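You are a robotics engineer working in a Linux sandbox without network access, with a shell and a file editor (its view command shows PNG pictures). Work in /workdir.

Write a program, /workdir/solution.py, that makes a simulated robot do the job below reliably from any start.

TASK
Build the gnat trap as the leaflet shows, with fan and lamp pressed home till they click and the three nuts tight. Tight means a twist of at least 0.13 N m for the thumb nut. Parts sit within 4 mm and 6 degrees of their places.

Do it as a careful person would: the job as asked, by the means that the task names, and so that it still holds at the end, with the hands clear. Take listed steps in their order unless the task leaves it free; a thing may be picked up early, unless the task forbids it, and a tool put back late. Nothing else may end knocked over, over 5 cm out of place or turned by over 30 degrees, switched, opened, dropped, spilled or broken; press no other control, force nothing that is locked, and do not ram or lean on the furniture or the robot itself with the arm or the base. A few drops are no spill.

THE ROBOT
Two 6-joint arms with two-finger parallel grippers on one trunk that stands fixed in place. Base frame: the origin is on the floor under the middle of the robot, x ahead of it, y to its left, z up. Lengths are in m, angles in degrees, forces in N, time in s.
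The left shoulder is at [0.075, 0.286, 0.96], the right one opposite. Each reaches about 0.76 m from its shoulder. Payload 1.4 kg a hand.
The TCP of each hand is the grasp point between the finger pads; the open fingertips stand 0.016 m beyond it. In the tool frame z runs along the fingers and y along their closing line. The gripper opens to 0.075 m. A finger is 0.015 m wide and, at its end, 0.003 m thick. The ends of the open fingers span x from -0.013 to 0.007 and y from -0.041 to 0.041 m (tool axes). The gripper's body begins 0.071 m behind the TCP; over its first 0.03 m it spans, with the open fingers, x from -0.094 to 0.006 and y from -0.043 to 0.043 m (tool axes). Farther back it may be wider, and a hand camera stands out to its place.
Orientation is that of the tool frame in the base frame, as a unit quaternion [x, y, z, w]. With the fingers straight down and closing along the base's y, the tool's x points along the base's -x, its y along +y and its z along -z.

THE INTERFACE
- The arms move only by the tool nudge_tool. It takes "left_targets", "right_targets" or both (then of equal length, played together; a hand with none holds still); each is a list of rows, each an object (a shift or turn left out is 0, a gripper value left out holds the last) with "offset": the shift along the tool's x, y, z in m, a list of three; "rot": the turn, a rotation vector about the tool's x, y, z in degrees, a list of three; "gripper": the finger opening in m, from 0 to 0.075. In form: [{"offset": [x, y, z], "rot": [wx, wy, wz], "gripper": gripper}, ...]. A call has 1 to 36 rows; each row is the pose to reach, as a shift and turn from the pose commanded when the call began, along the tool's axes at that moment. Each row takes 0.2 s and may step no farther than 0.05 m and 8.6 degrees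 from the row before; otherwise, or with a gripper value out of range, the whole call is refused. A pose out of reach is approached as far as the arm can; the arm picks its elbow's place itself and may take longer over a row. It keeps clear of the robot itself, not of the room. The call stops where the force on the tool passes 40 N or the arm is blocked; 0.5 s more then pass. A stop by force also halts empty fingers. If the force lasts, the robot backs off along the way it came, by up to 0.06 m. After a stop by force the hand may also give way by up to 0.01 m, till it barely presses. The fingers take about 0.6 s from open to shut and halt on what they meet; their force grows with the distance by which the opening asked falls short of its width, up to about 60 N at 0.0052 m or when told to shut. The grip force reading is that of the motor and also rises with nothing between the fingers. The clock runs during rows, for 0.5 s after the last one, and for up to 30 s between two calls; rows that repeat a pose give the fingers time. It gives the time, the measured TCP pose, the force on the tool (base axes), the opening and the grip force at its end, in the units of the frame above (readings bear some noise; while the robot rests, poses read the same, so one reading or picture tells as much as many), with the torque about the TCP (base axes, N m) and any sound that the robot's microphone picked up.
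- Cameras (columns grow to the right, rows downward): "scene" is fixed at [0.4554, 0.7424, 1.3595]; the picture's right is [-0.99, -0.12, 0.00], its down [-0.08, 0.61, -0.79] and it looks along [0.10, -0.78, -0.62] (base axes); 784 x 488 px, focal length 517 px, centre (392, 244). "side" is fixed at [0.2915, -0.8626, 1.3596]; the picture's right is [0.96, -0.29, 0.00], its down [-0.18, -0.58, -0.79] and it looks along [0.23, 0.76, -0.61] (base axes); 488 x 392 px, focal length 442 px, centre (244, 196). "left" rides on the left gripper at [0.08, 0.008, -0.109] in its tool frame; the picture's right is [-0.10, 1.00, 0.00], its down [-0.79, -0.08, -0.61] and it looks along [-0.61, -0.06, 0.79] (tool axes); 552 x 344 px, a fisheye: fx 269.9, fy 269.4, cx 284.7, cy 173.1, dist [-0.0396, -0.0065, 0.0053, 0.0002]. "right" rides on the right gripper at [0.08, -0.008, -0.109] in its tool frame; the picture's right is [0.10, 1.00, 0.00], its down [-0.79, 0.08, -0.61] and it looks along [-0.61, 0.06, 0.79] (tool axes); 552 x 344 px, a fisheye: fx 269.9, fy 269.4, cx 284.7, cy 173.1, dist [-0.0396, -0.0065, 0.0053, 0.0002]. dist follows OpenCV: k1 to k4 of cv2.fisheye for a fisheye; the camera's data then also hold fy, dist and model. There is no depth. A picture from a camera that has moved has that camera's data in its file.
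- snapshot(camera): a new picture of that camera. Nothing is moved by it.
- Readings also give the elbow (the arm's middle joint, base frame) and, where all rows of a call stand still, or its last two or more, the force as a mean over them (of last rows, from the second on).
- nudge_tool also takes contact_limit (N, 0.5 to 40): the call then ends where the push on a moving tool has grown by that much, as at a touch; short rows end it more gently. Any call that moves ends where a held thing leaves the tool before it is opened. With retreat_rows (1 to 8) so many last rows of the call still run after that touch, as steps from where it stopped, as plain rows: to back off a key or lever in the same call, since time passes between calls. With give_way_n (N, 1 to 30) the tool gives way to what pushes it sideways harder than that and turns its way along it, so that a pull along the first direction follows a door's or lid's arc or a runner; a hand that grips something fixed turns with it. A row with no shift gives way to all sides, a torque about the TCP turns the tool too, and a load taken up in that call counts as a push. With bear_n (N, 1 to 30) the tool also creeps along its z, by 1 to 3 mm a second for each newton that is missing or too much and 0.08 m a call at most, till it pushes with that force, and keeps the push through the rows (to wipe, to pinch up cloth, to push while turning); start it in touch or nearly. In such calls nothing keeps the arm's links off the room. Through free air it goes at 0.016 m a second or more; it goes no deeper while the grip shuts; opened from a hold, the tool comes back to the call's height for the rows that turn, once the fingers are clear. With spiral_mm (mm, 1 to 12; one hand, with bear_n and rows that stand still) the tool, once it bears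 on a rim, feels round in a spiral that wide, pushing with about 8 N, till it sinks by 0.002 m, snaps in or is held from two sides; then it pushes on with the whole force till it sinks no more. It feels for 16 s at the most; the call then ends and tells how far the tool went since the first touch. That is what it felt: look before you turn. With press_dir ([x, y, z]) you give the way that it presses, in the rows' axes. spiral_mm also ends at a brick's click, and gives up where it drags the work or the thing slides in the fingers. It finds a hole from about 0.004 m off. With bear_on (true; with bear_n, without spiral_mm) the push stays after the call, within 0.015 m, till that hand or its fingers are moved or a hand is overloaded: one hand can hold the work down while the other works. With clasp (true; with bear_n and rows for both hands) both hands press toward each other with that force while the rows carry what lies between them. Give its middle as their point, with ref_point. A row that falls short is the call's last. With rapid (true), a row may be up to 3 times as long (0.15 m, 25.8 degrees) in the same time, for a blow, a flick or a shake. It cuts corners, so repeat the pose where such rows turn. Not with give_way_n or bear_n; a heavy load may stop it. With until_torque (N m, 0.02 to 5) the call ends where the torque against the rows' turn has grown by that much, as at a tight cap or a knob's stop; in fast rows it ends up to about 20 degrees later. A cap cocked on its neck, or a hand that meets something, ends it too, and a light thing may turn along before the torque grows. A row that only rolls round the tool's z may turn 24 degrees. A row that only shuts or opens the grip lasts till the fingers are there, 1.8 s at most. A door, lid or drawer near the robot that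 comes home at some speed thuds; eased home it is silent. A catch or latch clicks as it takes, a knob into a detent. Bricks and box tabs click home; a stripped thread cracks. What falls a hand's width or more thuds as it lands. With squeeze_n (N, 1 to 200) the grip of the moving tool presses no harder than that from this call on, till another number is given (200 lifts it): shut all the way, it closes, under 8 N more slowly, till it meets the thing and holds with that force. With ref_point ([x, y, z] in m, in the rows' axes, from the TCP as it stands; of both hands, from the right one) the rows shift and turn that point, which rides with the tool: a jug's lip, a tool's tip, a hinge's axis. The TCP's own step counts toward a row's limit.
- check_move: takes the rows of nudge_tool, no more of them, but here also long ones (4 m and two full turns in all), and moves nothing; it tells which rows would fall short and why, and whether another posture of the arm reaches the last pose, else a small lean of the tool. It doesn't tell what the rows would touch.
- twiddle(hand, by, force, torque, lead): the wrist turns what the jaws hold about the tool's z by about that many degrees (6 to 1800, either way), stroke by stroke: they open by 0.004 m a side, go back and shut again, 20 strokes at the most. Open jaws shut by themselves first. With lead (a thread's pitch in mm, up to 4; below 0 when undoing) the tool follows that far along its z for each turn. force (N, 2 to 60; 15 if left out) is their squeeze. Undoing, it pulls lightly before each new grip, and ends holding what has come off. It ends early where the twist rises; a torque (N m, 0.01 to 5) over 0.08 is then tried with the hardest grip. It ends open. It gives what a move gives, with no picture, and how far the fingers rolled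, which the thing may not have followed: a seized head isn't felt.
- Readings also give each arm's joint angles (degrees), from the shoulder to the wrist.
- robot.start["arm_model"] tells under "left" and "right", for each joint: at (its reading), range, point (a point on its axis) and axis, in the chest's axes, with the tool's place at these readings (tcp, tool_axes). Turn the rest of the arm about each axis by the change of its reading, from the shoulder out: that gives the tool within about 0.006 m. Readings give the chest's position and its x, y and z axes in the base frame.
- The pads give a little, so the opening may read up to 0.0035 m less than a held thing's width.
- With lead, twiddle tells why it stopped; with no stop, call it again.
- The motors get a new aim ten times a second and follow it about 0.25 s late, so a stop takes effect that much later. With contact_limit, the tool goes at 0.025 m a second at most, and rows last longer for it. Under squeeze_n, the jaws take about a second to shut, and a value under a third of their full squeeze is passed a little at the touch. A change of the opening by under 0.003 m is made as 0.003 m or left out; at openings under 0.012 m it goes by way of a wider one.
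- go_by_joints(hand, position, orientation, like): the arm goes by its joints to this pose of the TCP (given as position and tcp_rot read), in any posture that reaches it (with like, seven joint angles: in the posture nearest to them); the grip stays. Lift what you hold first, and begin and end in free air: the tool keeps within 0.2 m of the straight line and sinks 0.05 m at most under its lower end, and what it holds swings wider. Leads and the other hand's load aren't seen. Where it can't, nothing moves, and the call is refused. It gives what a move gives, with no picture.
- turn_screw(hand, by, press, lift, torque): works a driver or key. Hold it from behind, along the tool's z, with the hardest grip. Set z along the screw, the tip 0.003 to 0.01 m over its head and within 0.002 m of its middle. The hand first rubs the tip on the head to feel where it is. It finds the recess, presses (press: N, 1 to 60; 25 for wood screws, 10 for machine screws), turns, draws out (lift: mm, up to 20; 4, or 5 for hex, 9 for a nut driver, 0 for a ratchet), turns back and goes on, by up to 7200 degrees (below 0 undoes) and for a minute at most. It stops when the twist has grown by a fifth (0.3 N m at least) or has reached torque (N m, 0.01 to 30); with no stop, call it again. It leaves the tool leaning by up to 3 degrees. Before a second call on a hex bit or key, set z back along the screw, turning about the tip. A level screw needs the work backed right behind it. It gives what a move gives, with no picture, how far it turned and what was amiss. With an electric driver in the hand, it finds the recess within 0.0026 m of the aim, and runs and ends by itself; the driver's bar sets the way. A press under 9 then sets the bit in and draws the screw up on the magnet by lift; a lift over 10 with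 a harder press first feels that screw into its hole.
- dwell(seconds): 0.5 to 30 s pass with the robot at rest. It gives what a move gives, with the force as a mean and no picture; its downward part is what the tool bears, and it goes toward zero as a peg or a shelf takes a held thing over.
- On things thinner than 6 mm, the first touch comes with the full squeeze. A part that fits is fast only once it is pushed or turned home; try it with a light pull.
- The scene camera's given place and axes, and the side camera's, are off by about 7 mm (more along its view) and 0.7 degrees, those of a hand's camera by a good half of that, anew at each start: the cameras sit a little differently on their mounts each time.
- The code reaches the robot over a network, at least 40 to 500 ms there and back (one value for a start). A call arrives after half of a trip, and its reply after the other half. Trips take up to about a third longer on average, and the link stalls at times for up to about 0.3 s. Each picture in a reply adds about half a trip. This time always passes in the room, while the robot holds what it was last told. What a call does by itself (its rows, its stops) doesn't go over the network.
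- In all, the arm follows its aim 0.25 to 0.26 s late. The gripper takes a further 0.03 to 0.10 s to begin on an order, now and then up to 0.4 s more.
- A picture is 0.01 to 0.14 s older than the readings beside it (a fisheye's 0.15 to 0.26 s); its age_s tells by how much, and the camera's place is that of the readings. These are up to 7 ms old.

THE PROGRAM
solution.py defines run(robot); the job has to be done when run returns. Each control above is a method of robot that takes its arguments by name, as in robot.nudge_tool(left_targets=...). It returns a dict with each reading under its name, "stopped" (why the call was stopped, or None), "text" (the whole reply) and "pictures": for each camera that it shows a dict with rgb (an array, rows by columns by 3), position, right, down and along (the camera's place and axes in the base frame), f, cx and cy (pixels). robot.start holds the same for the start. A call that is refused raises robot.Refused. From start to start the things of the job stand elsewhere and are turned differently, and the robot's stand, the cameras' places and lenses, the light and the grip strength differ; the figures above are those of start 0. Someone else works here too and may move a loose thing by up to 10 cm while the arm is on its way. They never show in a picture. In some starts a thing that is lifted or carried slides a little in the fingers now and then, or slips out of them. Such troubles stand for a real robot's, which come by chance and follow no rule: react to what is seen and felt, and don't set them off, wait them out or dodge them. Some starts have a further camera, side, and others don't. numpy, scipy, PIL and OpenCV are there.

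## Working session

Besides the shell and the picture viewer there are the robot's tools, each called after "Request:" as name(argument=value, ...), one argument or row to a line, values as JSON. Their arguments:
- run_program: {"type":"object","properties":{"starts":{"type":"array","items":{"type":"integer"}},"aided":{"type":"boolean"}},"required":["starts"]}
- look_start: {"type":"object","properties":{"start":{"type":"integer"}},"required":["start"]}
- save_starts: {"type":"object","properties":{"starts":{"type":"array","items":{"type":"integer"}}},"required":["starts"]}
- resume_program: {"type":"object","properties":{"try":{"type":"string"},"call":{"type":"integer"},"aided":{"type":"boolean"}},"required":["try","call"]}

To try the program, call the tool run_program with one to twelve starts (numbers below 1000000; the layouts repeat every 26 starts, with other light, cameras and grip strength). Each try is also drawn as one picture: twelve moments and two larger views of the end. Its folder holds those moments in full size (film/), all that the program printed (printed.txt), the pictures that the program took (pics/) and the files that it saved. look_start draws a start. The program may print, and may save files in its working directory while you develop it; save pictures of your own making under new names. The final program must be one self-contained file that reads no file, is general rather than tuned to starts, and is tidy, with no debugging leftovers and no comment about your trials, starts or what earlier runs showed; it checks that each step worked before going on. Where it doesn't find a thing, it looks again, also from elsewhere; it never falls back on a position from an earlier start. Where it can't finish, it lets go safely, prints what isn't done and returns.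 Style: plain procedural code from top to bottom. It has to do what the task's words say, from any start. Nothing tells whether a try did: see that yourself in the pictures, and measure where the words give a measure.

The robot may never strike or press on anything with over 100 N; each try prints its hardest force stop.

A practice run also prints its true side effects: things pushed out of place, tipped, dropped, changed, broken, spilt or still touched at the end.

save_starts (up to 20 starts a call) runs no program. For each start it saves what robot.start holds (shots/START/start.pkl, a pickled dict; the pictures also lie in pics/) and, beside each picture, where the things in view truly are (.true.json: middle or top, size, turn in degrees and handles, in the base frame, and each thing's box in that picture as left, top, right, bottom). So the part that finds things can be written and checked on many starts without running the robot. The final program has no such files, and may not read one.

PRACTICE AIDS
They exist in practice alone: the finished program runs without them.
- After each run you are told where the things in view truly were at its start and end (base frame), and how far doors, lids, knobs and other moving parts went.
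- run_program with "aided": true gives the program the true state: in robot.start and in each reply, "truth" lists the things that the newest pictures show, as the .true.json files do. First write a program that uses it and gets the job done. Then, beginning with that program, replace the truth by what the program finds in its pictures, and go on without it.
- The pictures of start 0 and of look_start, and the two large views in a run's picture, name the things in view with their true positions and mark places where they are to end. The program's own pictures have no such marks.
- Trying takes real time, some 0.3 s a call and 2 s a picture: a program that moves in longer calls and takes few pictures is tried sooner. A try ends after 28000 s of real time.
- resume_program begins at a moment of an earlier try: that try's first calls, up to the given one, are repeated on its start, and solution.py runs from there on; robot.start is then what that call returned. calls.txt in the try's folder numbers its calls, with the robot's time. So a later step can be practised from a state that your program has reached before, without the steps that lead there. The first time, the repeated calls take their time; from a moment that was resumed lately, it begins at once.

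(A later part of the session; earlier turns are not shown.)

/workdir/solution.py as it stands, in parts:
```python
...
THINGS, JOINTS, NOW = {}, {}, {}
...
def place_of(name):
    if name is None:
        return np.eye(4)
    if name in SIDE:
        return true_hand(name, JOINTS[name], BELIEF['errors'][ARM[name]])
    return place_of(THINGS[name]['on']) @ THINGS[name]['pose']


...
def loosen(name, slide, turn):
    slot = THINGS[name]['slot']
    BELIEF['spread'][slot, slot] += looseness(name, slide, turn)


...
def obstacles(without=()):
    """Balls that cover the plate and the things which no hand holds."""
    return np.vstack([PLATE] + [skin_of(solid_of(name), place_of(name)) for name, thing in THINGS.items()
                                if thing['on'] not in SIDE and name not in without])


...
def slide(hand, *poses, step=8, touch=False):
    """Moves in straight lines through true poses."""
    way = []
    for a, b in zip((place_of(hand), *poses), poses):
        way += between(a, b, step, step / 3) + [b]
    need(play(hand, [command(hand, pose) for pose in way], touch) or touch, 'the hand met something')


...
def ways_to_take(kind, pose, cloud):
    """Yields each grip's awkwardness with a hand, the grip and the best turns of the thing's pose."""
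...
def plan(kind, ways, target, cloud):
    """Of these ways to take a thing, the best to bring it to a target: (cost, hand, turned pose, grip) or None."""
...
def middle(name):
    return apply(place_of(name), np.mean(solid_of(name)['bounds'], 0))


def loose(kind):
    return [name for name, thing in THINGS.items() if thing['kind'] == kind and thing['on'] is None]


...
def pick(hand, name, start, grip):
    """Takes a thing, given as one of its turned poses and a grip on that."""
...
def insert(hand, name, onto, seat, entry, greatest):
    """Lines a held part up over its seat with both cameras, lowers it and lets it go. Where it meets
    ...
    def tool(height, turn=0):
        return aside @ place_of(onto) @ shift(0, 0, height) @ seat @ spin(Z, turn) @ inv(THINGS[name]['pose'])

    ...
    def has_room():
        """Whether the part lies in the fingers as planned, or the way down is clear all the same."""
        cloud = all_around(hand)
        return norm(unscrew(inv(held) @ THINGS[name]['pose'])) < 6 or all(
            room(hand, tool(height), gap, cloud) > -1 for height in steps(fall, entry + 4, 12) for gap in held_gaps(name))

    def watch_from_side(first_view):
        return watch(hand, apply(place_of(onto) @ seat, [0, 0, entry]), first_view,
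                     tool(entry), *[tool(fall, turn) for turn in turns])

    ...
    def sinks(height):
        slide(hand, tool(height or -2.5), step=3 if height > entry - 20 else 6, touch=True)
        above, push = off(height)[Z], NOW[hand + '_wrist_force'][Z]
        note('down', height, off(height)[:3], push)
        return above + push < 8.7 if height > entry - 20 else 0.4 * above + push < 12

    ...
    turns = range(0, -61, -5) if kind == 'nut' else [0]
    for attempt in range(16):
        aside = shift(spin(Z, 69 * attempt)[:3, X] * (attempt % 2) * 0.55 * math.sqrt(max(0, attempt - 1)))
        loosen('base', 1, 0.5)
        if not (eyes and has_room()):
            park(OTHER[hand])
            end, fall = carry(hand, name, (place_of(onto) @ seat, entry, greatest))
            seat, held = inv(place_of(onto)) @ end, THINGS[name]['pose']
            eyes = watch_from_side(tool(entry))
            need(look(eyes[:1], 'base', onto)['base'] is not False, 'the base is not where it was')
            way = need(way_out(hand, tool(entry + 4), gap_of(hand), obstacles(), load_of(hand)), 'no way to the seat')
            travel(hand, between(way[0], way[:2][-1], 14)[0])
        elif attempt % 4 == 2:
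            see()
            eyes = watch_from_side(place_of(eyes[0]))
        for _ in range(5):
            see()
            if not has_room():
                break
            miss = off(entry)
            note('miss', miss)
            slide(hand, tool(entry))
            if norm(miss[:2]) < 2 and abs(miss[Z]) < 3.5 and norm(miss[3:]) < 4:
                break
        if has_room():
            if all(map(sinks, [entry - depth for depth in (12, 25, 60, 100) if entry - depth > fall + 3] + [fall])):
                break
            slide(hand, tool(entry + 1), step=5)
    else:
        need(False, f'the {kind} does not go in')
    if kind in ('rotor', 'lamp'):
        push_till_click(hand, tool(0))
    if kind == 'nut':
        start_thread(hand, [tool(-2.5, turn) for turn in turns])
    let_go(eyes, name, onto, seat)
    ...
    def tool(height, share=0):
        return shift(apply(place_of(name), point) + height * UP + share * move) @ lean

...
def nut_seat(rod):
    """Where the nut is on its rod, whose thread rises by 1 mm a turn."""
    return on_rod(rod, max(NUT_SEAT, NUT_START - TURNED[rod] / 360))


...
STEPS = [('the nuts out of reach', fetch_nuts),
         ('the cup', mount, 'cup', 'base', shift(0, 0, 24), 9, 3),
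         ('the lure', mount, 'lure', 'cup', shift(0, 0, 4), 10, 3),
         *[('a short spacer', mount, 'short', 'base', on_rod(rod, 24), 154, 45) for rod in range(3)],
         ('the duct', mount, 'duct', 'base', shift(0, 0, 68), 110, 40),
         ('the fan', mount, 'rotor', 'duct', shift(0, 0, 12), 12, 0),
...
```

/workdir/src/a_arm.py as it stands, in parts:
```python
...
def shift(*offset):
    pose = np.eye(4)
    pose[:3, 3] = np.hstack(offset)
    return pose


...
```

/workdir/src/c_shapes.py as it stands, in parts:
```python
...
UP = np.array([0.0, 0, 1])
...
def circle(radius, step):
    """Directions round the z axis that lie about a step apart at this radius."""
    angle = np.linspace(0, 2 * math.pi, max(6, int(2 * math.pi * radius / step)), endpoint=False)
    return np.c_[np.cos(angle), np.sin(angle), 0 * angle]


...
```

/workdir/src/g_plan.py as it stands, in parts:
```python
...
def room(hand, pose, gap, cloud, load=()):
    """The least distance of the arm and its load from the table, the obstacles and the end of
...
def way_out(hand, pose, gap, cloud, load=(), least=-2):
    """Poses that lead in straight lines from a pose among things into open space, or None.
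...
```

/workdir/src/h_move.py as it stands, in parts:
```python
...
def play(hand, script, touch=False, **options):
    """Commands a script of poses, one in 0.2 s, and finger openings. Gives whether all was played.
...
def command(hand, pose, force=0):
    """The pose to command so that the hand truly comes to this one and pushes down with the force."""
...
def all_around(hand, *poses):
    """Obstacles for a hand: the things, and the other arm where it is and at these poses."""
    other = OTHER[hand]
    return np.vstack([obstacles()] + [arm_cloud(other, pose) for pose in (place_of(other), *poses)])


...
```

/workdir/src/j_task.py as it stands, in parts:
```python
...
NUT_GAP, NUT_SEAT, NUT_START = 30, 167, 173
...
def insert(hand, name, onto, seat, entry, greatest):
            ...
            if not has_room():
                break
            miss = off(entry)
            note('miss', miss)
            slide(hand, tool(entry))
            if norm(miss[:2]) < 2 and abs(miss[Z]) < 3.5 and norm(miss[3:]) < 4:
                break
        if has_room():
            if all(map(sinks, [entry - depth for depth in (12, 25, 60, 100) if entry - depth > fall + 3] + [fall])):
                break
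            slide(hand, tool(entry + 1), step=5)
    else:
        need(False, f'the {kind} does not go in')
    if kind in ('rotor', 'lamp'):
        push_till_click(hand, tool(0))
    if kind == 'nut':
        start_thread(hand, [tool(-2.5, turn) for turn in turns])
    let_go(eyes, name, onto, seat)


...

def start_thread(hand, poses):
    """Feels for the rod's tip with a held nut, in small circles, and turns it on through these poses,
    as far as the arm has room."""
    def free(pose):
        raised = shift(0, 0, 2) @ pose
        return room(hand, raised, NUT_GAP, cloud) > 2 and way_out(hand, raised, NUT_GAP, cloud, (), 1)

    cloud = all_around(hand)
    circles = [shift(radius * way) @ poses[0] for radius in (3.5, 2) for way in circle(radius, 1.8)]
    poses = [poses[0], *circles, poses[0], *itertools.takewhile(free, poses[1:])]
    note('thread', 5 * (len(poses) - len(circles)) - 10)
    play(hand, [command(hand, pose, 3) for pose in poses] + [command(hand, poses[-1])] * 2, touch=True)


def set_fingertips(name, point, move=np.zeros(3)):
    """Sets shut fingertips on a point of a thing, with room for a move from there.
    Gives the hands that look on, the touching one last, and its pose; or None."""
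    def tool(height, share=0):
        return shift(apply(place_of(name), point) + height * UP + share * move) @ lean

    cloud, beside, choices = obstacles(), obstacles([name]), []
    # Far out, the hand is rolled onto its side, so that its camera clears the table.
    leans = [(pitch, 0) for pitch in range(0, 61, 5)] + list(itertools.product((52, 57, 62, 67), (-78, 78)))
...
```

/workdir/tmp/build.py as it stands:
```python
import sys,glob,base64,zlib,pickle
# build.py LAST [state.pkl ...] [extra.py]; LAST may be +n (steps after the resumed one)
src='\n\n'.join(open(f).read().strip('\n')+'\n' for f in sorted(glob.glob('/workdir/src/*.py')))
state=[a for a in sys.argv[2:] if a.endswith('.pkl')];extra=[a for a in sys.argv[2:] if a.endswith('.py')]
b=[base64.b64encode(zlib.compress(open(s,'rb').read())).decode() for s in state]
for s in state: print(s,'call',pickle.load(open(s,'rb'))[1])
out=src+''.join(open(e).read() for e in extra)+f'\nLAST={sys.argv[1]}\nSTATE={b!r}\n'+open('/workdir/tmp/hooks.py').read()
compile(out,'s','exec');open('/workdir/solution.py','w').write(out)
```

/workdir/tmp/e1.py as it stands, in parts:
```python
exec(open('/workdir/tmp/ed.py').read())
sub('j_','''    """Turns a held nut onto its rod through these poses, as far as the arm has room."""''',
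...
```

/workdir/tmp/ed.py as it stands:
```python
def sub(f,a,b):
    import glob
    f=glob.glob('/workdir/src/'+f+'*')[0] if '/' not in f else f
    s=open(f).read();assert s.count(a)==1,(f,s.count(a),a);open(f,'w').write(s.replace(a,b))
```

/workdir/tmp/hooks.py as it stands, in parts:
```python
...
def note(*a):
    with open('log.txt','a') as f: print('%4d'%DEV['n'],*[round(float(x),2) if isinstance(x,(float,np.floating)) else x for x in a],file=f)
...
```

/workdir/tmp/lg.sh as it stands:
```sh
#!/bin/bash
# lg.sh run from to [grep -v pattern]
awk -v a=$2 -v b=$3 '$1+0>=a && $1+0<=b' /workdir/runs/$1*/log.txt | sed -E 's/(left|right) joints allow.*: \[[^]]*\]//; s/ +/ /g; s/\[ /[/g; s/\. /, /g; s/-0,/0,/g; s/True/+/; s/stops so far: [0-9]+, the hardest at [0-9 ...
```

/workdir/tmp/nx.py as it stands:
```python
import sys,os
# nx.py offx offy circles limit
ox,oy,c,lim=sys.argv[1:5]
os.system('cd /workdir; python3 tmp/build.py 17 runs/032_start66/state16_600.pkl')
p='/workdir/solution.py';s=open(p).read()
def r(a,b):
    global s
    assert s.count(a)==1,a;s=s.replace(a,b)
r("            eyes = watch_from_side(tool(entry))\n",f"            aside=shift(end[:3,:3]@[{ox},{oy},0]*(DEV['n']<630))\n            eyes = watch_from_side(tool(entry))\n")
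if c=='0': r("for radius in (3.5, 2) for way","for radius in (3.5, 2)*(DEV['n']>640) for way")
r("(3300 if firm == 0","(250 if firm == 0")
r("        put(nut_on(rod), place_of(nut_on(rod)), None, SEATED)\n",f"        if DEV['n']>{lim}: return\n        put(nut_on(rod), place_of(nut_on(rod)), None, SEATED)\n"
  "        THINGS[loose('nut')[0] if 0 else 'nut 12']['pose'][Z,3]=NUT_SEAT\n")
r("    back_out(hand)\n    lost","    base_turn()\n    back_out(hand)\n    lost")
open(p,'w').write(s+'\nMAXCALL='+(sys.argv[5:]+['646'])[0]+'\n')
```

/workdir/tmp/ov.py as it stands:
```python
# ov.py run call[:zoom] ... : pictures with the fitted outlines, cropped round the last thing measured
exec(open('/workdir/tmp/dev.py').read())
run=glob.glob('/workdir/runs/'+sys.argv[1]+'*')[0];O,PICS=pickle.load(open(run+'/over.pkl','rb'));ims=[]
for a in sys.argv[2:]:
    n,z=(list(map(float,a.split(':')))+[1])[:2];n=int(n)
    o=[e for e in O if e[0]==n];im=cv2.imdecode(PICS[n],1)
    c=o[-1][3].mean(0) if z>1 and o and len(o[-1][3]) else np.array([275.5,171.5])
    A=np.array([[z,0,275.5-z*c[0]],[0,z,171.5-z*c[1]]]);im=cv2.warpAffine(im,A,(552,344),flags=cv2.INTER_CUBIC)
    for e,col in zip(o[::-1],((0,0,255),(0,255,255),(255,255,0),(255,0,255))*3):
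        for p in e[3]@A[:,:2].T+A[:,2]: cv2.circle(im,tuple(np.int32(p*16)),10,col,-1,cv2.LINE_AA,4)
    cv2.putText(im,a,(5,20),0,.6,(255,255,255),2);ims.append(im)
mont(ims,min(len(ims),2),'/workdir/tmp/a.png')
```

View /workdir/tmp/a.png

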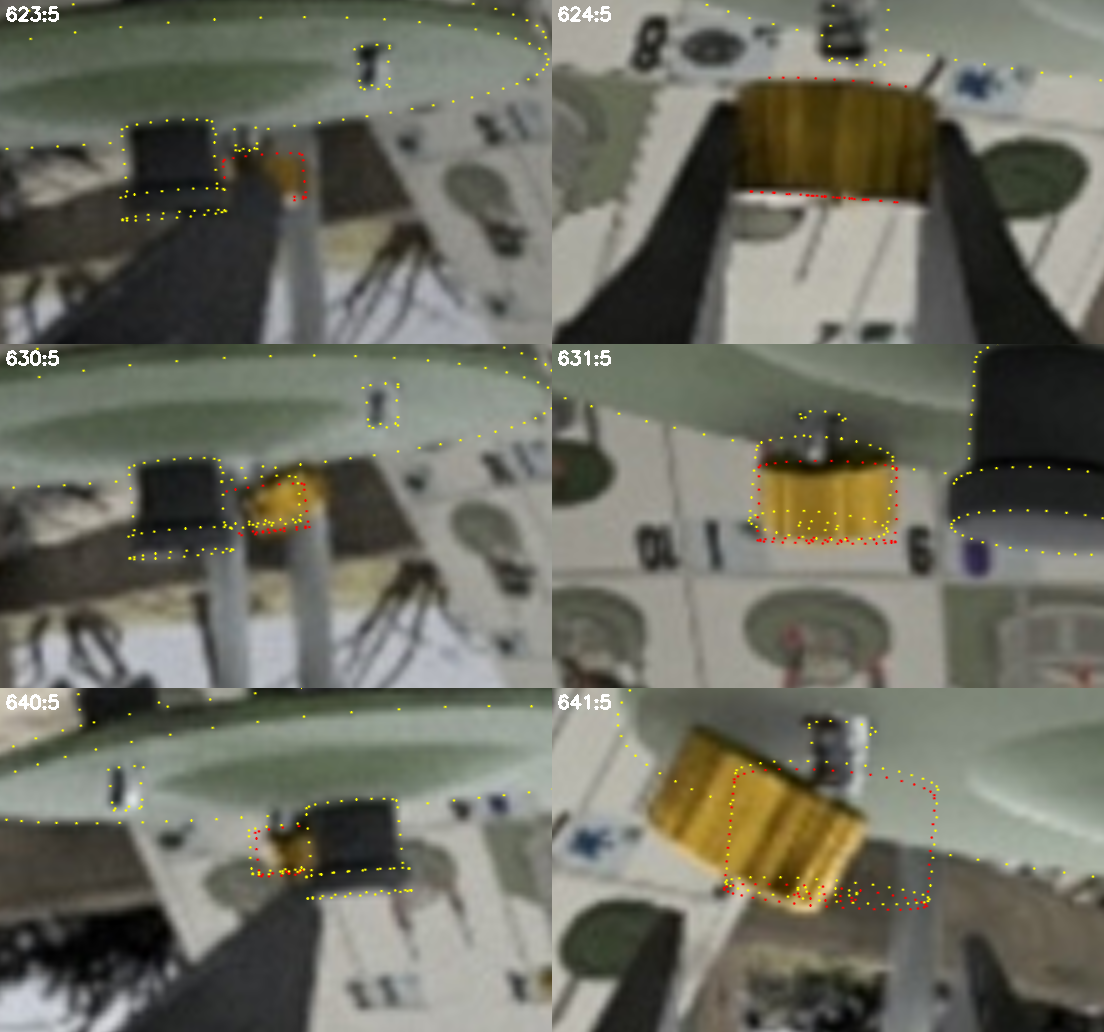

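```bash
cd /workdir; python3 - <<'E'
import re
p='/workdir/src/j_task.py';s=open(p).read()
a=s.index('def start_thread');b=s.index('def set_fingertips')
s=s[:a]+'''def start_thread(hand, poses):
    """Turns a held nut onto its rod through these poses, as far as the arm has room. In case it has
    missed the rod's tip, it is also dabbed down all round on the way."""
    def free(pose):
        raised = shift(0, 0, 2) @ pose
        return room(hand, raised, NUT_GAP, cloud) > 2 and way_out(hand, raised, NUT_GAP, cloud, (), 1)

    cloud, script = all_around(hand), []
    poses = poses[:1] + list(itertools.takewhile(free, poses[1:]))
    note('thread', 5 * len(poses) - 5)
    spots = [0 * UP, *4 * circle(4, 4), 0 * UP]
    for spot, first, last in zip(spots, *[np.linspace(0, len(poses) - 1, 9).round().astype(int)[i:] for i in (0, 1)]):
        script += [command(hand, shift(spot + 7 * UP) @ poses[first])] * 2 * bool(script)
        script += [command(hand, shift(spot) @ poses[turn], 3) for turn in (first, first, last, last)]
    play(hand, script + [command(hand, poses[-1])] * 2, touch=True)


'''+s[b:]
open(p,'w').write(s)
p='/workdir/tmp/nx.py';s=open(p).read()
s=s.replace("if c=='0'","if c=='x'");open(p,'w').write(s)
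E
python3 tmp/nx.py 3.5 0 1 0 643
```

```text
runs/032_start66/state16_600.pkl call 600
```

Request:
resume_program(
  try="032_start66",
  call=600,
)

```text
start 66: the program ran to its end; ended at 1365 s after 43 calls; force stops 0; side effects: gt nut2 is still touched; picture: runs/038_start66/film.png
truly, at the start (base frame, m): gnat trap base middle [0.637, -0.047, 0.807], turned 105.0 degrees; catch cup middle [0.447, 0.089, 0.74], turned -167.0 degrees; scent lure middle [0.362, 0.218, 0.732], turned -27.0 degrees; fan duct middle [0.595, 0.141, 0.737], turned 94.0 degrees; lamp grid middle [0.742, 0.275, 0.732], turned -160.0 degrees; rain roof middle [0.619, -0.288, 0.736], turned -93.0 degrees; short spacer middle [0.48, 0.006, 0.742], turned 13.0 degrees; long spacer middle [0.472, -0.187, 0.774], turned -88.0 degrees; short spacer middle [0.737, -0.335, 0.742], turned 80.0 degrees; long spacer middle [0.474, -0.237, 0.774], turned -88.0 degrees; short spacer middle [0.379, -0.35, 0.742], turned 145.0 degrees; long spacer middle [0.476, -0.287, 0.774], turned -88.0 degrees; fan rotor middle [0.416, 0.3, 0.73], turned 122.0 degrees; violet lamp middle [0.459, -0.068, 0.731], turned -168.0 degrees; thumb nut middle [0.36, -0.138, 0.726], turned 84.0 degrees; thumb nut middle [0.479, -0.373, 0.726], turned 41.0 degrees
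truly, at the end (base frame, m): gnat trap base middle [0.638, -0.047, 0.807], turned 105.0 degrees; catch cup middle [0.638, -0.046, 0.764], turned -167.0 degrees; scent lure middle [0.638, -0.046, 0.76], turned -25.0 degrees; fan duct middle [0.622, -0.051, 0.805], turned 105.0 degrees; lamp grid middle [0.637, -0.046, 0.828], turned 164.0 degrees; rain roof middle [0.637, -0.047, 0.898], turned -16.0 degrees; short spacer middle [0.683, -0.093, 0.766], turned -7.0 degrees; long spacer middle [0.654, 0.014, 0.838], turned -56.0 degrees; short spacer middle [0.654, 0.015, 0.766], turned 96.0 degrees; long spacer middle [0.575, -0.063, 0.838], turned -71.0 degrees; short spacer middle [0.576, -0.064, 0.766], turned -158.0 degrees; long spacer middle [0.682, -0.092, 0.838], turned -65.0 degrees; violet lamp middle [0.637, -0.046, 0.849], turned -127.0 degrees; thumb nut middle [0.36, -0.138, 0.726], turned 84.0 degrees; thumb nut middle [0.479, -0.373, 0.726], turned 41.0 degrees; thumb nut middle [0.683, -0.092, 0.899], turned -8.0 degrees
py", line 1975, in call
    if DEV['n']>=globals().get('MAXCALL',1e9): raise ValueError('test over')
                                               ^^^^^^^^^^^^^^^^^^^^^^^^^^^^^
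ValueError: test over
```

```bash
cd /workdir; W=150 tmp/lg.sh 038_start66 623 800 ' see . *[lr][0-9]+ base' | grep -vE "held|Traceback|File|\^|~" | tail -28
```

```text
 626 down 0.0 [0.4 0.6 0.7] 1.6
 626 thread 20
 627 r 36 t1325 z197.8 F [-5.5 -2.6 -3.1] T0.00 gap19.6/26 
 628 r 12 t1328 z196.1 F [-6.4 -2.8 1.1] T0.00 gap19.6/26 
 629 r 2 t1329 z197.3 F [-3.6 -1.7 0, ] T-0.03 gap27.5/0 
 630 r 5 t1331 z235.8 F [0.3 -0.2 -1.2] T0.00 gap27.5/0 
 632 see l631 base + 0.52 669 [-0.6 -1.1 0, 0, 0, 0.5] chi 3
 632 see r632 base + 0.69 275 [1.7 -0.2 0.2 0, 0, -0.2] chi 1
 632 see l631 nut12 + 0.74 39 [0.7 0, 0.7 2.4 1.3 0, ] chi 2
 632 see r632 nut12 + 0.80 81 [-0.3 -0.1 -0.6 -1, -1.9 0, ] chi 9
 632 seen [+] [0.5 -0.1 0.1 1.4 -0.6 0, ]
 633 r 27 t1338 z283.6 F [0.6 -0.7 0.1] T-0.03 gap27.5/0 
 634 l 24 t1343 z284.7 F [0.7 -0.1 0.3] T-0.06 gap75.0/0 
 634 == step 16 a nut real 159 cpu 14
 634 plan turn nut 12 right 55 55.0 -15.0
 635 r 2 t1345 z283.6 F [1.2 -0.4 0.2] T0.01 gap30.4/0 
 636 l 2 t1346 z284.7 F [0.3 0.5 0.6] T0.01 gap75.0/0 
 637 l 24 t1351 z230.0 F [-0.6 1.2 0, ] T-0.01 gap75.0/0 
 638 r 26 t1357 z241.7 F [-5.4 -1, -1.4] T-0.01 gap30.4/0 
 639 r 5 t1359 z214.0 F [-4.6 -0.4 -0.4] T0.00 gap30.4/0 
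 641 see l640 base + 0.67 653 [1.4 -3.1 -0.4 -0.1 0, 1, ] chi 3
 641 see r641 base + 0.61 540 [1, 0, 0.4 -0.1 0, 0, ] chi 2
 641 see l640 nut12 + 0.78 23 [0.1 0, -0.6 0.1 0, 0, ] chi 1
 641 see r641 nut12 + 0.86 81 [0.5 -0.5 0.3 0.4 -0.2 0, ] chi 3
 641 nut z 172.8 0 turn 1.31 base [626.8 -44.9] -44.8
 642 r 6 t1361 z199.0 F [-3.8 0.4 0.3] T-0.02 gap30.4/0 
 643 r 11 t1365 z198.4 F [-4, -4.1 -0.4] T0.03 gap20.7/33 + 35 
 643 == end real 187 cpu 15
```

```bash
cd /workdir; cat > tmp/nx.py <<'E'
import sys,os
# nx.py "[(x,y),(x,y),(x,y)]"
open('/workdir/tmp/x_nut.py','w').write('''
OFFS=%s
CUR=[0]
def once(rod):
    CUR[0]=rod
    target=(place_of('base')@nut_seat(rod),5,0);plans=[]
    for name in loose('nut'):
        if middle(name)[Z]<50:
            cloud=obstacles([name]);found=plan('nut',ways_to_take('nut',place_of(name),cloud),target,cloud)
            plans+=[(*found,name)] if found else []
    cost,hand,start,grip,name=min(plans,key=lambda f:f[0])
    note('plan',name,hand,round(math.degrees(math.acos(-grip[Z,Z]))),'offset',OFFS[rod])
    pick(hand,name,start,grip)
    try: insert(hand,name,'base',nut_seat(rod),5,0)
    except RuntimeError as e: note('TROUBLE',e)
STEPS[16:]=[('a nut',once,rod) for rod in range(3)]
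'''%sys.argv[1])
os.system('cd /workdir; python3 tmp/build.py 99 runs/032_start66/state16_600.pkl tmp/x_nut.py')
p='/workdir/solution.py';s=open(p).read()
def r(a,b):
    global s
    assert s.count(a)==1,a;s=s.replace(a,b)
r("            eyes = watch_from_side(tool(entry))\n","            aside=shift(end[:3,:3]@[*OFFS[CUR[0]],0])\n            eyes = watch_from_side(tool(entry))\n")
r("        if has_room():\n            if all(map(sinks,","        if has_room():\n            if sinks(0) or 1: break\n            if all(map(sinks,")
open(p,'w').write(s+'\nMAXCALL=730\n')
E
python3 tmp/nx.py "[(5,0),(0,5),(-5,0)]"
```

```text
runs/032_start66/state16_600.pkl call 600
```

Request:
resume_program(
  try="032_start66",
  call=600,
)

```text
start 66: the program ran to its end; ended at 1492 s after 104 calls; force stops 0; side effects: none; picture: runs/039_start66/film.png
truly, at the start (base frame, m): gnat trap base middle [0.637, -0.047, 0.807], turned 105.0 degrees; catch cup middle [0.447, 0.089, 0.74], turned -167.0 degrees; scent lure middle [0.362, 0.218, 0.732], turned -27.0 degrees; fan duct middle [0.595, 0.141, 0.737], turned 94.0 degrees; lamp grid middle [0.742, 0.275, 0.732], turned -160.0 degrees; rain roof middle [0.619, -0.288, 0.736], turned -93.0 degrees; short spacer middle [0.48, 0.006, 0.742], turned 13.0 degrees; long spacer middle [0.472, -0.187, 0.774], turned -88.0 degrees; short spacer middle [0.737, -0.335, 0.742], turned 80.0 degrees; long spacer middle [0.474, -0.237, 0.774], turned -88.0 degrees; short spacer middle [0.379, -0.35, 0.742], turned 145.0 degrees; long spacer middle [0.476, -0.287, 0.774], turned -88.0 degrees; fan rotor middle [0.416, 0.3, 0.73], turned 122.0 degrees; violet lamp middle [0.459, -0.068, 0.731], turned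 -168.0 degrees; thumb nut middle [0.36, -0.138, 0.726], turned 84.0 degrees; thumb nut middle [0.479, -0.373, 0.726], turned 41.0 degrees
truly, at the end (base frame, m): gnat trap base middle [0.629, -0.046, 0.807], turned 103.0 degrees; catch cup middle [0.63, -0.046, 0.764], turned -169.0 degrees; fan duct middle [0.613, -0.05, 0.805], turned 103.0 degrees; lamp grid middle [0.628, -0.047, 0.828], turned 161.0 degrees; rain roof middle [0.629, -0.047, 0.898], turned -16.0 degrees; short spacer middle [0.673, -0.093, 0.766], turned -8.0 degrees; long spacer middle [0.647, 0.015, 0.838], turned -59.0 degrees; short spacer middle [0.648, 0.015, 0.766], turned 97.0 degrees; long spacer middle [0.567, -0.062, 0.838], turned -73.0 degrees; short spacer middle [0.568, -0.061, 0.766], turned -168.0 degrees; long spacer middle [0.674, -0.093, 0.838], turned -75.0 degrees; violet lamp middle [0.628, -0.047, 0.849], turned -130.0 degrees; thumb nut middle [0.649, 0.03, 0.897], turned 169.0 degrees; thumb nut middle [0.567, -0.061, 0.899], turned 51.0 degrees; thumb nut middle [0.683, -0.086, 0.897], turned 56.0 degrees; spacer peg board middle [0.444, -0.238, 0.732], turned -88.0 degrees
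The gnat trap is built.
```

```bash
cd /workdir; W=150 tmp/lg.sh 039_start66 600 800 ' see . *[lr][0-9]+ base' | grep -E "plan|down|thread|seen|TROUBLE|end"; python3 tmp/ov.py 039_start66 $(grep -B2 " seen " runs/039_start66/log.txt | grep -oE "see [lr][0-9]+" | grep -oE "[0-9]+" | sed 's/$/:4/')
```

```text
 600 plan nut 12 right 52 offset (5, 0)
 629 down 0 [2, -0.2 1.6] 1.1
 629 thread 40
 635 seen [+] [0.9 0.2 -1.3 1.1 1.2 0, ]
 637 plan nut 13 left 50 offset (0, 5)
 662 down 0 [2.4 -0.3 1.6] 2.3
 662 thread 25
 668 seen [+] [-0.9 -0.6 -2.7 3.1 1.8 0, ]
 670 plan nut 11 right 30 offset (-5, 0)
 696 down 0 [-0.2 0.2 1.1] 6.6
 696 thread 45
 702 seen [+] [-2.7 1.4 1.3 -2.5 0.4 0, ]
 704 == end real 439 cpu 35
```

View /workdir/tmp/a.png

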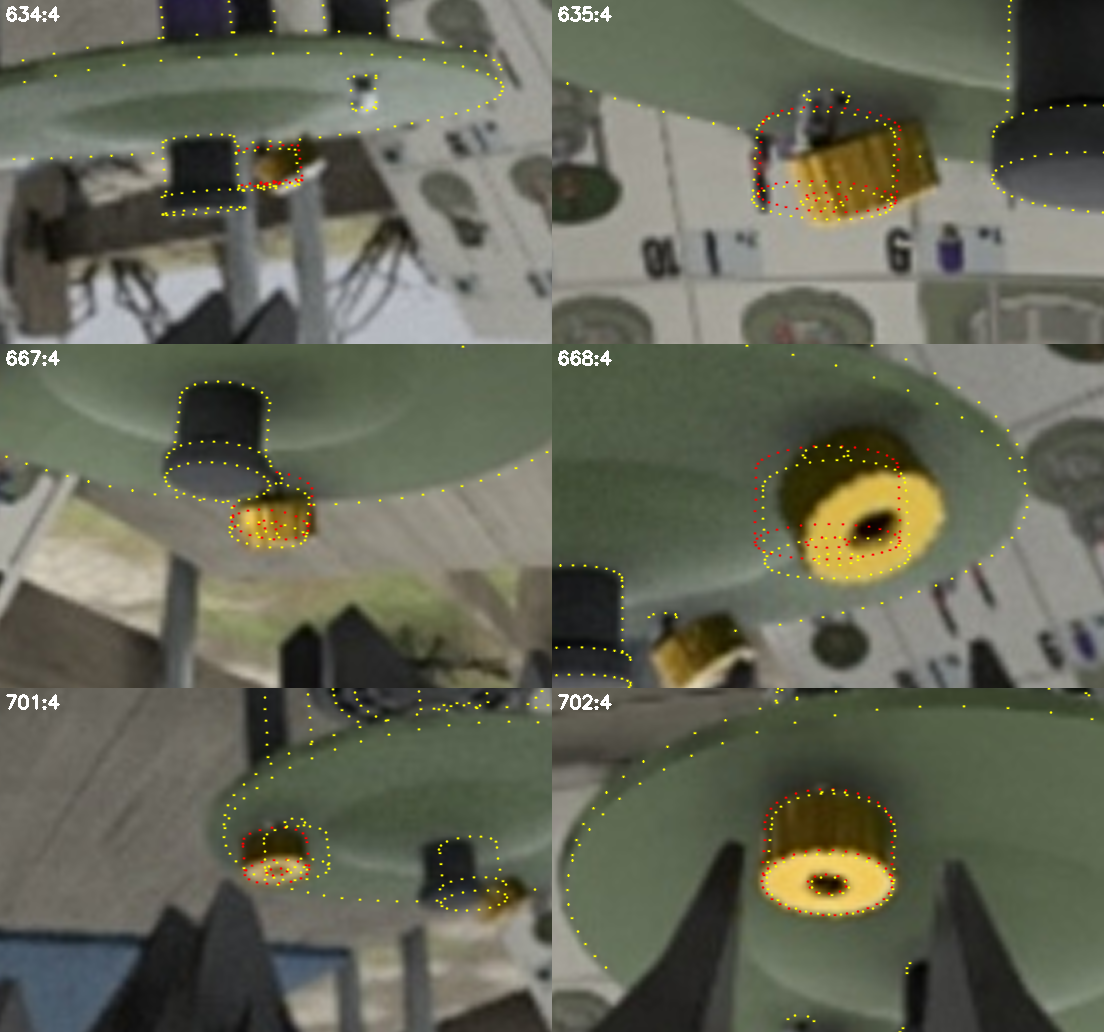

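```bash
cd /workdir; python3 - <<'E'
exec(open('/workdir/tmp/ed.py').read())
p='/workdir/src/j_task.py';s=open(p).read()
a=s.index('def start_thread');b=s.index('def set_fingertips')
s=s[:a]+'''def takes_thread(hand, poses):
    """Turns a held nut onto its rod through these poses, as far as the arm has room, and tries it
    with a light pull. Gives whether it is fast."""
    def free(pose):
        return room(hand, pose, NUT_GAP, cloud) > 2 and way_out(hand, pose, NUT_GAP, cloud, (), 1)

    cloud = all_around(hand)
    poses = poses[:1] + list(itertools.takewhile(free, poses[1:]))
    play(hand, [command(hand, shift(0, 0, -2.5) @ pose, 3) for pose in poses + poses[-1:]], touch=True)
    raised = shift(0, 0, 10) @ poses[-1]
    slide(hand, raised, step=4, touch=True)
    below, pull = (raised - place_of(hand))[Z, 3], -NOW[hand + '_wrist_force'][Z]
    note('thread', 5 * len(poses) - 5, 'below', below, 'pull', pull)
    if below + pull > 7.5:
        slide(hand, poses[-1], step=4, touch=True)
    return below + pull > 7.5


'''+s[b:]
open(p,'w').write(s)
sub('j_','''            if all(map(sinks, [entry - depth for depth in (12, 25, 60, 100) if entry - depth > fall + 3] + [fall])):
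                break
''','''            heights = [entry - depth for depth in (12, 25, 60, 100) if entry - depth > fall + 3] + [fall]
            if all(map(sinks, heights)) and (kind != 'nut' or takes_thread(hand, [tool(0, turn) for turn in turns])):
                break
''')
sub('j_','''    if kind == 'nut':
        start_thread(hand, [tool(-2.5, turn) for turn in turns])
''','')
p='/workdir/tmp/nx.py';s=open(p).read()
a=s.index('r("            eyes =');b=s.index("open(p,'w').write(s+")
s=s[:a]+'''r("        loosen('base', 1, 0.5)\\n        if not (eyes and has_room()):\\n","        if eyes and attempt<len(OFFS[CUR[0]]): aside=shift((place_of(onto)@seat)[:3,:3]@[*OFFS[CUR[0]][attempt],0])\\n        loosen('base', 1, 0.5)\\n        if not (eyes and has_room()):\\n")
r("            eyes = watch_from_side(tool(entry))\\n","            aside=shift(end[:3,:3]@[*OFFS[CUR[0]][0],0])\\n            eyes = watch_from_side(tool(entry))\\n")
r("if all(map(sinks, heights)) and","if (sinks(0) or 1) and")
r("    poses = poses[:1] + list(itertools.takewhile(free, poses[1:]))\\n","    poses = (poses[:1] + list(itertools.takewhile(free, poses[1:])))[:TL[CUR[0]]]\\n")
'''+s[b:].replace("MAXCALL=730","MAXCALL=790\\nTL='+sys.argv[2]+'")
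open(p,'w').write(s)
E
python3 tmp/nx.py "[[(6,0),(0,6)],[(0,6),(6,0)],[(6,0),(0,6)]]" "[99,1,3]"; tail -3 solution.py | cut -c1-100
```

```text
runs/032_start66/state16_600.pkl call 600

MAXCALL=790
TL=[99,1,3]
```

Request:
resume_program(
  try="032_start66",
  call=600,
)

```text
start 66: the program ran to its end; ended at 1583 s after 190 calls; force stops 0; side effects: gt nut1 is still touched; picture: runs/040_start66/film.png
truly, at the start (base frame, m): gnat trap base middle [0.637, -0.047, 0.807], turned 105.0 degrees; catch cup middle [0.447, 0.089, 0.74], turned -167.0 degrees; scent lure middle [0.362, 0.218, 0.732], turned -27.0 degrees; fan duct middle [0.595, 0.141, 0.737], turned 94.0 degrees; lamp grid middle [0.742, 0.275, 0.732], turned -160.0 degrees; rain roof middle [0.619, -0.288, 0.736], turned -93.0 degrees; short spacer middle [0.48, 0.006, 0.742], turned 13.0 degrees; long spacer middle [0.472, -0.187, 0.774], turned -88.0 degrees; short spacer middle [0.737, -0.335, 0.742], turned 80.0 degrees; long spacer middle [0.474, -0.237, 0.774], turned -88.0 degrees; short spacer middle [0.379, -0.35, 0.742], turned 145.0 degrees; long spacer middle [0.476, -0.287, 0.774], turned -88.0 degrees; fan rotor middle [0.416, 0.3, 0.73], turned 122.0 degrees; violet lamp middle [0.459, -0.068, 0.731], turned -168.0 degrees; thumb nut middle [0.36, -0.138, 0.726], turned 84.0 degrees; thumb nut middle [0.479, -0.373, 0.726], turned 41.0 degrees
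truly, at the end (base frame, m): gnat trap base middle [0.636, -0.041, 0.807], turned 106.0 degrees; catch cup middle [0.637, -0.041, 0.764], turned -167.0 degrees; fan duct middle [0.621, -0.046, 0.805], turned 106.0 degrees; lamp grid middle [0.638, -0.042, 0.828], turned 164.0 degrees; rain roof middle [0.636, -0.042, 0.898], turned -14.0 degrees; short spacer middle [0.682, -0.086, 0.766], turned -6.0 degrees; long spacer middle [0.652, 0.021, 0.838], turned -42.0 degrees; short spacer middle [0.652, 0.02, 0.766], turned 86.0 degrees; long spacer middle [0.575, -0.059, 0.838], turned -74.0 degrees; short spacer middle [0.575, -0.059, 0.766], turned -167.0 degrees; long spacer middle [0.682, -0.086, 0.838], turned -69.0 degrees; fan rotor middle [0.637, -0.04, 0.809], turned 70.0 degrees; thumb nut middle [0.652, 0.021, 0.899], turned 89.0 degrees; thumb nut middle [0.573, -0.052, 0.906], turned 72.0 degrees; thumb nut middle [0.682, -0.086, 0.899], turned 67.0 degrees; lamp holder middle [0.395, -0.03, 0.729], turned -90.0 degrees
py", line 1989, in call
    if DEV['n']>=globals().get('MAXCALL',1e9): raise ValueError('test over')
                                               ^^^^^^^^^^^^^^^^^^^^^^^^^^^^^
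ValueError: test over
```

```bash
cd /workdir; W=150 tmp/lg.sh 040_start66 600 800 ' see . *[lr][0-9]+ base' | grep -E "plan|down|thread|seen|TROUBLE|end|SLID"; python3 tmp/ov.py 040_start66 $(grep -B2 " seen " runs/040_start66/log.txt | grep -oE "see [lr][0-9]+" | grep -oE "[0-9]+" | sed 's/$/:4/')
```

```text
 600 plan nut 12 right 52 offset [(6, 0), (0, 6)]
 627 down 0 [2.2 -0.3 1.4] 1.9
 629 thread 40 below -2.42 pull 1.1
 632 held nut12 SLID [-0.6 -0.7 1.1 0.3 4.8 -0.5] 0.7 1.0 | still 0.62 1.0
 635 held nut12 SLID [0.4 0, -1.4 -0.2 -5.5 0.3] 0.76 1.0 | still 0.6 1.0
 641 held nut12 SLID [-1, -0.5 1.6 0, -0.2 0.1] 0.66 0.99 | still 0.62 0.98
 643 down 0 [1.3 0.8 1.4] 1.5
 645 thread 45 below 0.7 pull 1.7
 648 held nut12 SLID [0.8 -0.9 -0.6 0, 5.6 0.2] 0.71 0.99 | still 0.62 0.99
 657 down 0 [0.3 -0.4 -0.1] -0.1
 659 thread 25 below 7.7 pull 4.0
 664 seen [+] [-1.8 -1.2 0.3 0.1 -0.7 0, ]
 666 plan nut 13 left 50 offset [(0, 6), (6, 0)]
 687 held nut13 SLID [0.4 0, 1.7 -0.4 8.5 0.6] 0.77 0.96 | still 0.78 0.81
 692 down 0 [0.1 -0.1 -0.4] 1.4
 694 thread 0 below 0.11 pull 0.9
 702 down 0 [1.4 0, 1.5] 2.4
 704 thread 0 below 1.9 pull 1.4
 714 held nut13 SLID [-1.1 -0.8 1.8 0.2 -0.5 -0.3] 0.69 1.0 | still 0.57 0.98
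 716 down 0 [0.3 -0.7 -0.2] 1.0
 718 thread 0 below 0.67 pull -0.0
 723 down 0 [-0.2 -0.1 -1.3] -0.4
 725 thread 0 below -0.14 pull 1.1
 733 down 0 [0.4 0.6 -1.7] 1.0
 735 thread 0 below 6.59 pull 1.4
 740 seen [+] [-0.9 0.1 0.1 0.2 -1.1 0, ]
 742 plan nut 11 right 30 offset [(6, 0), (0, 6)]
 768 down 0 [0.1 0.3 1.3] 6.7
 770 thread 10 below -0.35 pull 1.7
 781 down 0 [0.7 0.4 1.3] 6.8
 783 thread 10 below -1.03 pull -0.4
 790 == end real 762 cpu 76
```

View /workdir/tmp/a.png

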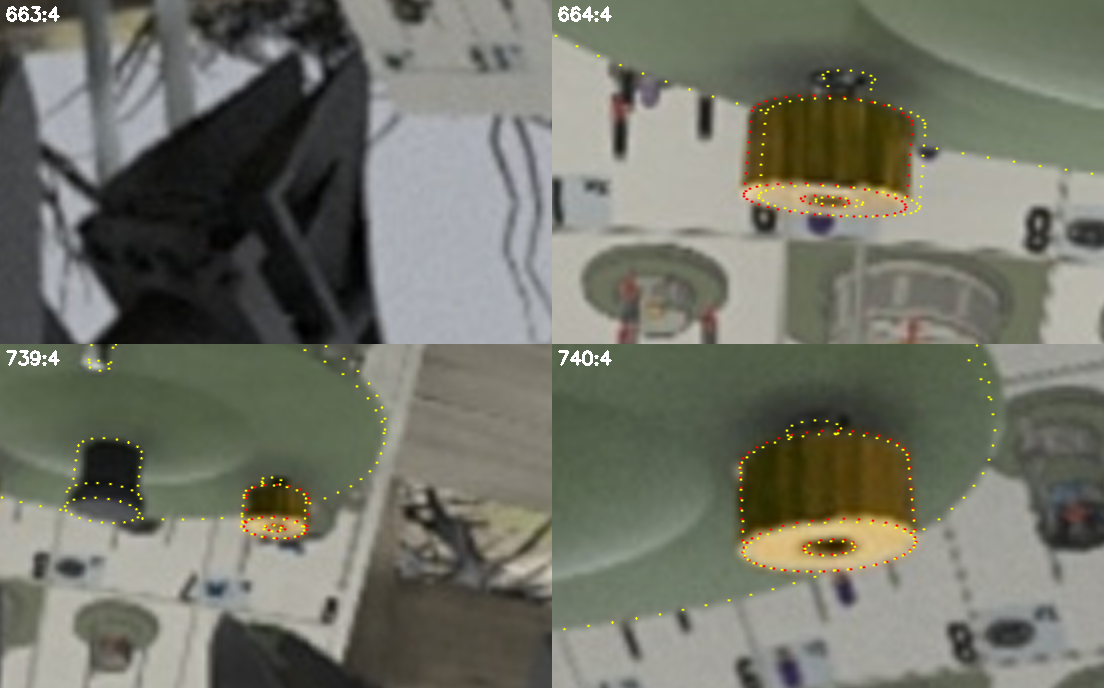

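```bash
cd /workdir; python3 - <<'E'
exec(open('/workdir/tmp/ed.py').read())
sub('j_','''    if below + pull > 7.5:
        slide(hand, poses[-1], step=4, touch=True)
    return below + pull > 7.5
''','''    fast = below + pull > 5.5
    if fast:
        slide(hand, poses[-1], step=4, touch=True)
    return fast
''')
E
python3 tmp/nx.py "[[(0,0)],[(0,0)],[(0,0)]]" "[99,99,99]"; sed -i "s/STEPS\[16:\]=\[('a nut',once,rod) for rod in range(3)\]/STEPS[16:]=[('a nut',once,rod) for rod in (2,0,1)]/; s/^MAXCALL=790/MAXCALL=740/; s/plans+=\[(\*found,name)\] if found else \[\]/plans+=[(*found,name)] if found else []/" solution.py
```

```text
runs/032_start66/state16_600.pkl call 600
```

Request:
resume_program(
  try="032_start66",
  call=600,
)

```text
start 66: the program ran to its end; ended at 1501 s after 119 calls; force stops 0; side effects: none; picture: runs/041_start66/film.png
truly, at the start (base frame, m): gnat trap base middle [0.637, -0.047, 0.807], turned 105.0 degrees; catch cup middle [0.447, 0.089, 0.74], turned -167.0 degrees; scent lure middle [0.362, 0.218, 0.732], turned -27.0 degrees; fan duct middle [0.595, 0.141, 0.737], turned 94.0 degrees; lamp grid middle [0.742, 0.275, 0.732], turned -160.0 degrees; rain roof middle [0.619, -0.288, 0.736], turned -93.0 degrees; short spacer middle [0.48, 0.006, 0.742], turned 13.0 degrees; long spacer middle [0.472, -0.187, 0.774], turned -88.0 degrees; short spacer middle [0.737, -0.335, 0.742], turned 80.0 degrees; long spacer middle [0.474, -0.237, 0.774], turned -88.0 degrees; short spacer middle [0.379, -0.35, 0.742], turned 145.0 degrees; long spacer middle [0.476, -0.287, 0.774], turned -88.0 degrees; fan rotor middle [0.416, 0.3, 0.73], turned 122.0 degrees; violet lamp middle [0.459, -0.068, 0.731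], turned -168.0 degrees; thumb nut middle [0.36, -0.138, 0.726], turned 84.0 degrees; thumb nut middle [0.479, -0.373, 0.726], turned 41.0 degrees
truly, at the end (base frame, m): gnat trap base middle [0.624, -0.043, 0.807], turned 106.0 degrees; catch cup middle [0.625, -0.043, 0.764], turned -166.0 degrees; fan duct middle [0.609, -0.047, 0.805], turned 107.0 degrees; lamp grid middle [0.624, -0.043, 0.828], turned 164.0 degrees; rain roof middle [0.623, -0.043, 0.898], turned -14.0 degrees; short spacer middle [0.67, -0.087, 0.766], turned -4.0 degrees; long spacer middle [0.639, 0.019, 0.838], turned -60.0 degrees; short spacer middle [0.64, 0.019, 0.766], turned 101.0 degrees; long spacer middle [0.562, -0.06, 0.838], turned -78.0 degrees; short spacer middle [0.563, -0.061, 0.766], turned -162.0 degrees; long spacer middle [0.67, -0.087, 0.838], turned -75.0 degrees; fan rotor middle [0.624, -0.041, 0.809], turned 71.0 degrees; violet lamp middle [0.624, -0.043, 0.849], turned -127.0 degrees; thumb nut middle [0.64, 0.019, 0.899], turned 108.0 degrees; thumb nut middle [0.67, -0.087, 0.899], turned 6.0 degrees; thumb nut middle [0.563, -0.06, 0.899], turned 47.0 degrees
The gnat trap is built.
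```

```bash
cd /workdir; W=150 tmp/lg.sh 041_start66 600 800 ' see . *[lr][0-9]+ base' | grep -E "plan|down|thread|seen|TROUBLE|end|SLID"; python3 tmp/build.py 9 runs/032_start60/state7_266.pkl; echo "MAXCALL=345" >> solution.py
```

```text
 600 plan nut 12 right 30 offset [(0, 0)]
 626 down 0 [-0.4 -0.2 -0.5] 3.8
 628 thread 40 below 5.79 pull 9.8
 633 seen [+] [-0.3 -0.3 0.2 -2.5 -0.7 0, ]
 635 plan nut 11 right 52 offset [(0, 0)]
 661 down 0 [0, -0.7 -0.6] 0.8
 663 thread 45 below 7.79 pull 2.3
 668 seen [+] [-0.1 -1.9 -0.5 1.7 0.2 0, ]
 670 plan nut 13 left 50 offset [(0, 0)]
 691 held nut13 SLID [-0.1 0.8 -0.2 0.3 -1.8 -0.5] 0.85 0.92 | still 0.78 0.95
 696 down 0 [0.6 -0.9 0.6] 0.6
 698 thread 45 below -2.51 pull -0.1
 701 held nut13 SLID [-0.5 -0.4 0.6 -0.2 -0.7 0.3] 0.74 0.89 | still 0.73 0.83
 704 held nut13 SLID [0.3 -1.9 -2.1 0.2 -8.4 -0.1] 0.82 0.93 | still 0.65 0.85
 709 down 0 [1.4 -0.1 0.3] 3.0
 711 thread 25 below 7.04 pull 8.3
 716 seen [+] [-1.8 1.2 0.4 1.3 -1.4 0, ]
 719 == end real 559 cpu 46
runs/032_start60/state7_266.pkl call 266
```

Request:
resume_program(
  try="032_start60",
  call=266,
)

```text
start 60: the program ran to its end; ended at 830 s after 74 calls; force stops 0; side effects: none; picture: runs/042_start60/film.png
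truly, at the start (base frame, m): gnat trap base middle [0.5, -0.157, 0.807], turned -88.0 degrees; catch cup middle [0.452, 0.019, 0.74], turned -73.0 degrees; scent lure middle [0.467, 0.144, 0.732], turned -120.0 degrees; fan duct middle [0.65, 0.038, 0.737], turned -71.0 degrees; lamp grid middle [0.53, 0.278, 0.732], turned 107.0 degrees; rain roof middle [0.545, -0.364, 0.736], turned 176.0 degrees; short spacer middle [0.318, -0.226, 0.742], turned 79.0 degrees; long spacer middle [0.399, -0.313, 0.774], turned -90.0 degrees; short spacer middle [0.356, -0.212, 0.742], turned 77.0 degrees; long spacer middle [0.399, -0.363, 0.774], turned -90.0 degrees; short spacer middle [0.414, -0.546, 0.742], turned -117.0 degrees; long spacer middle [0.399, -0.413, 0.774], turned -90.0 degrees; fan rotor middle [0.396, 0.227, 0.73], turned 115.0 degrees; violet lamp middle [0.305, 0.075, 0.731], turned -136.0 degrees; thumb nut middle [0.539, -0.615, 0.726], turned -169.0 degrees; thumb nut middle [0.466, -0.542, 0.726], turned -76.0 degrees
truly, at the end (base frame, m): gnat trap base middle [0.488, -0.164, 0.807], turned -80.0 degrees; catch cup middle [0.488, -0.165, 0.764], turned -98.0 degrees; fan duct middle [0.504, -0.162, 0.805], turned -80.0 degrees; lamp grid middle [0.53, 0.278, 0.732], turned 107.0 degrees; rain roof middle [0.545, -0.364, 0.736], turned 176.0 degrees; short spacer middle [0.446, -0.116, 0.766], turned 102.0 degrees; long spacer middle [0.399, -0.313, 0.774], turned -90.0 degrees; short spacer middle [0.465, -0.224, 0.766], turned 95.0 degrees; long spacer middle [0.399, -0.363, 0.774], turned -90.0 degrees; short spacer middle [0.55, -0.153, 0.766], turned -57.0 degrees; long spacer middle [0.399, -0.413, 0.774], turned -90.0 degrees; fan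 rotor middle [0.488, -0.163, 0.809], turned 82.0 degrees; violet lamp middle [0.305, 0.075, 0.731], turned -136.0 degrees; thumb nut middle [0.539, -0.615, 0.726], turned -169.0 degrees; thumb nut middle [0.466, -0.542, 0.726], turned -76.0 degrees; thumb nut middle [0.37, -0.614, 0.726], turned -115.0 degrees
The gnat trap is built.
```

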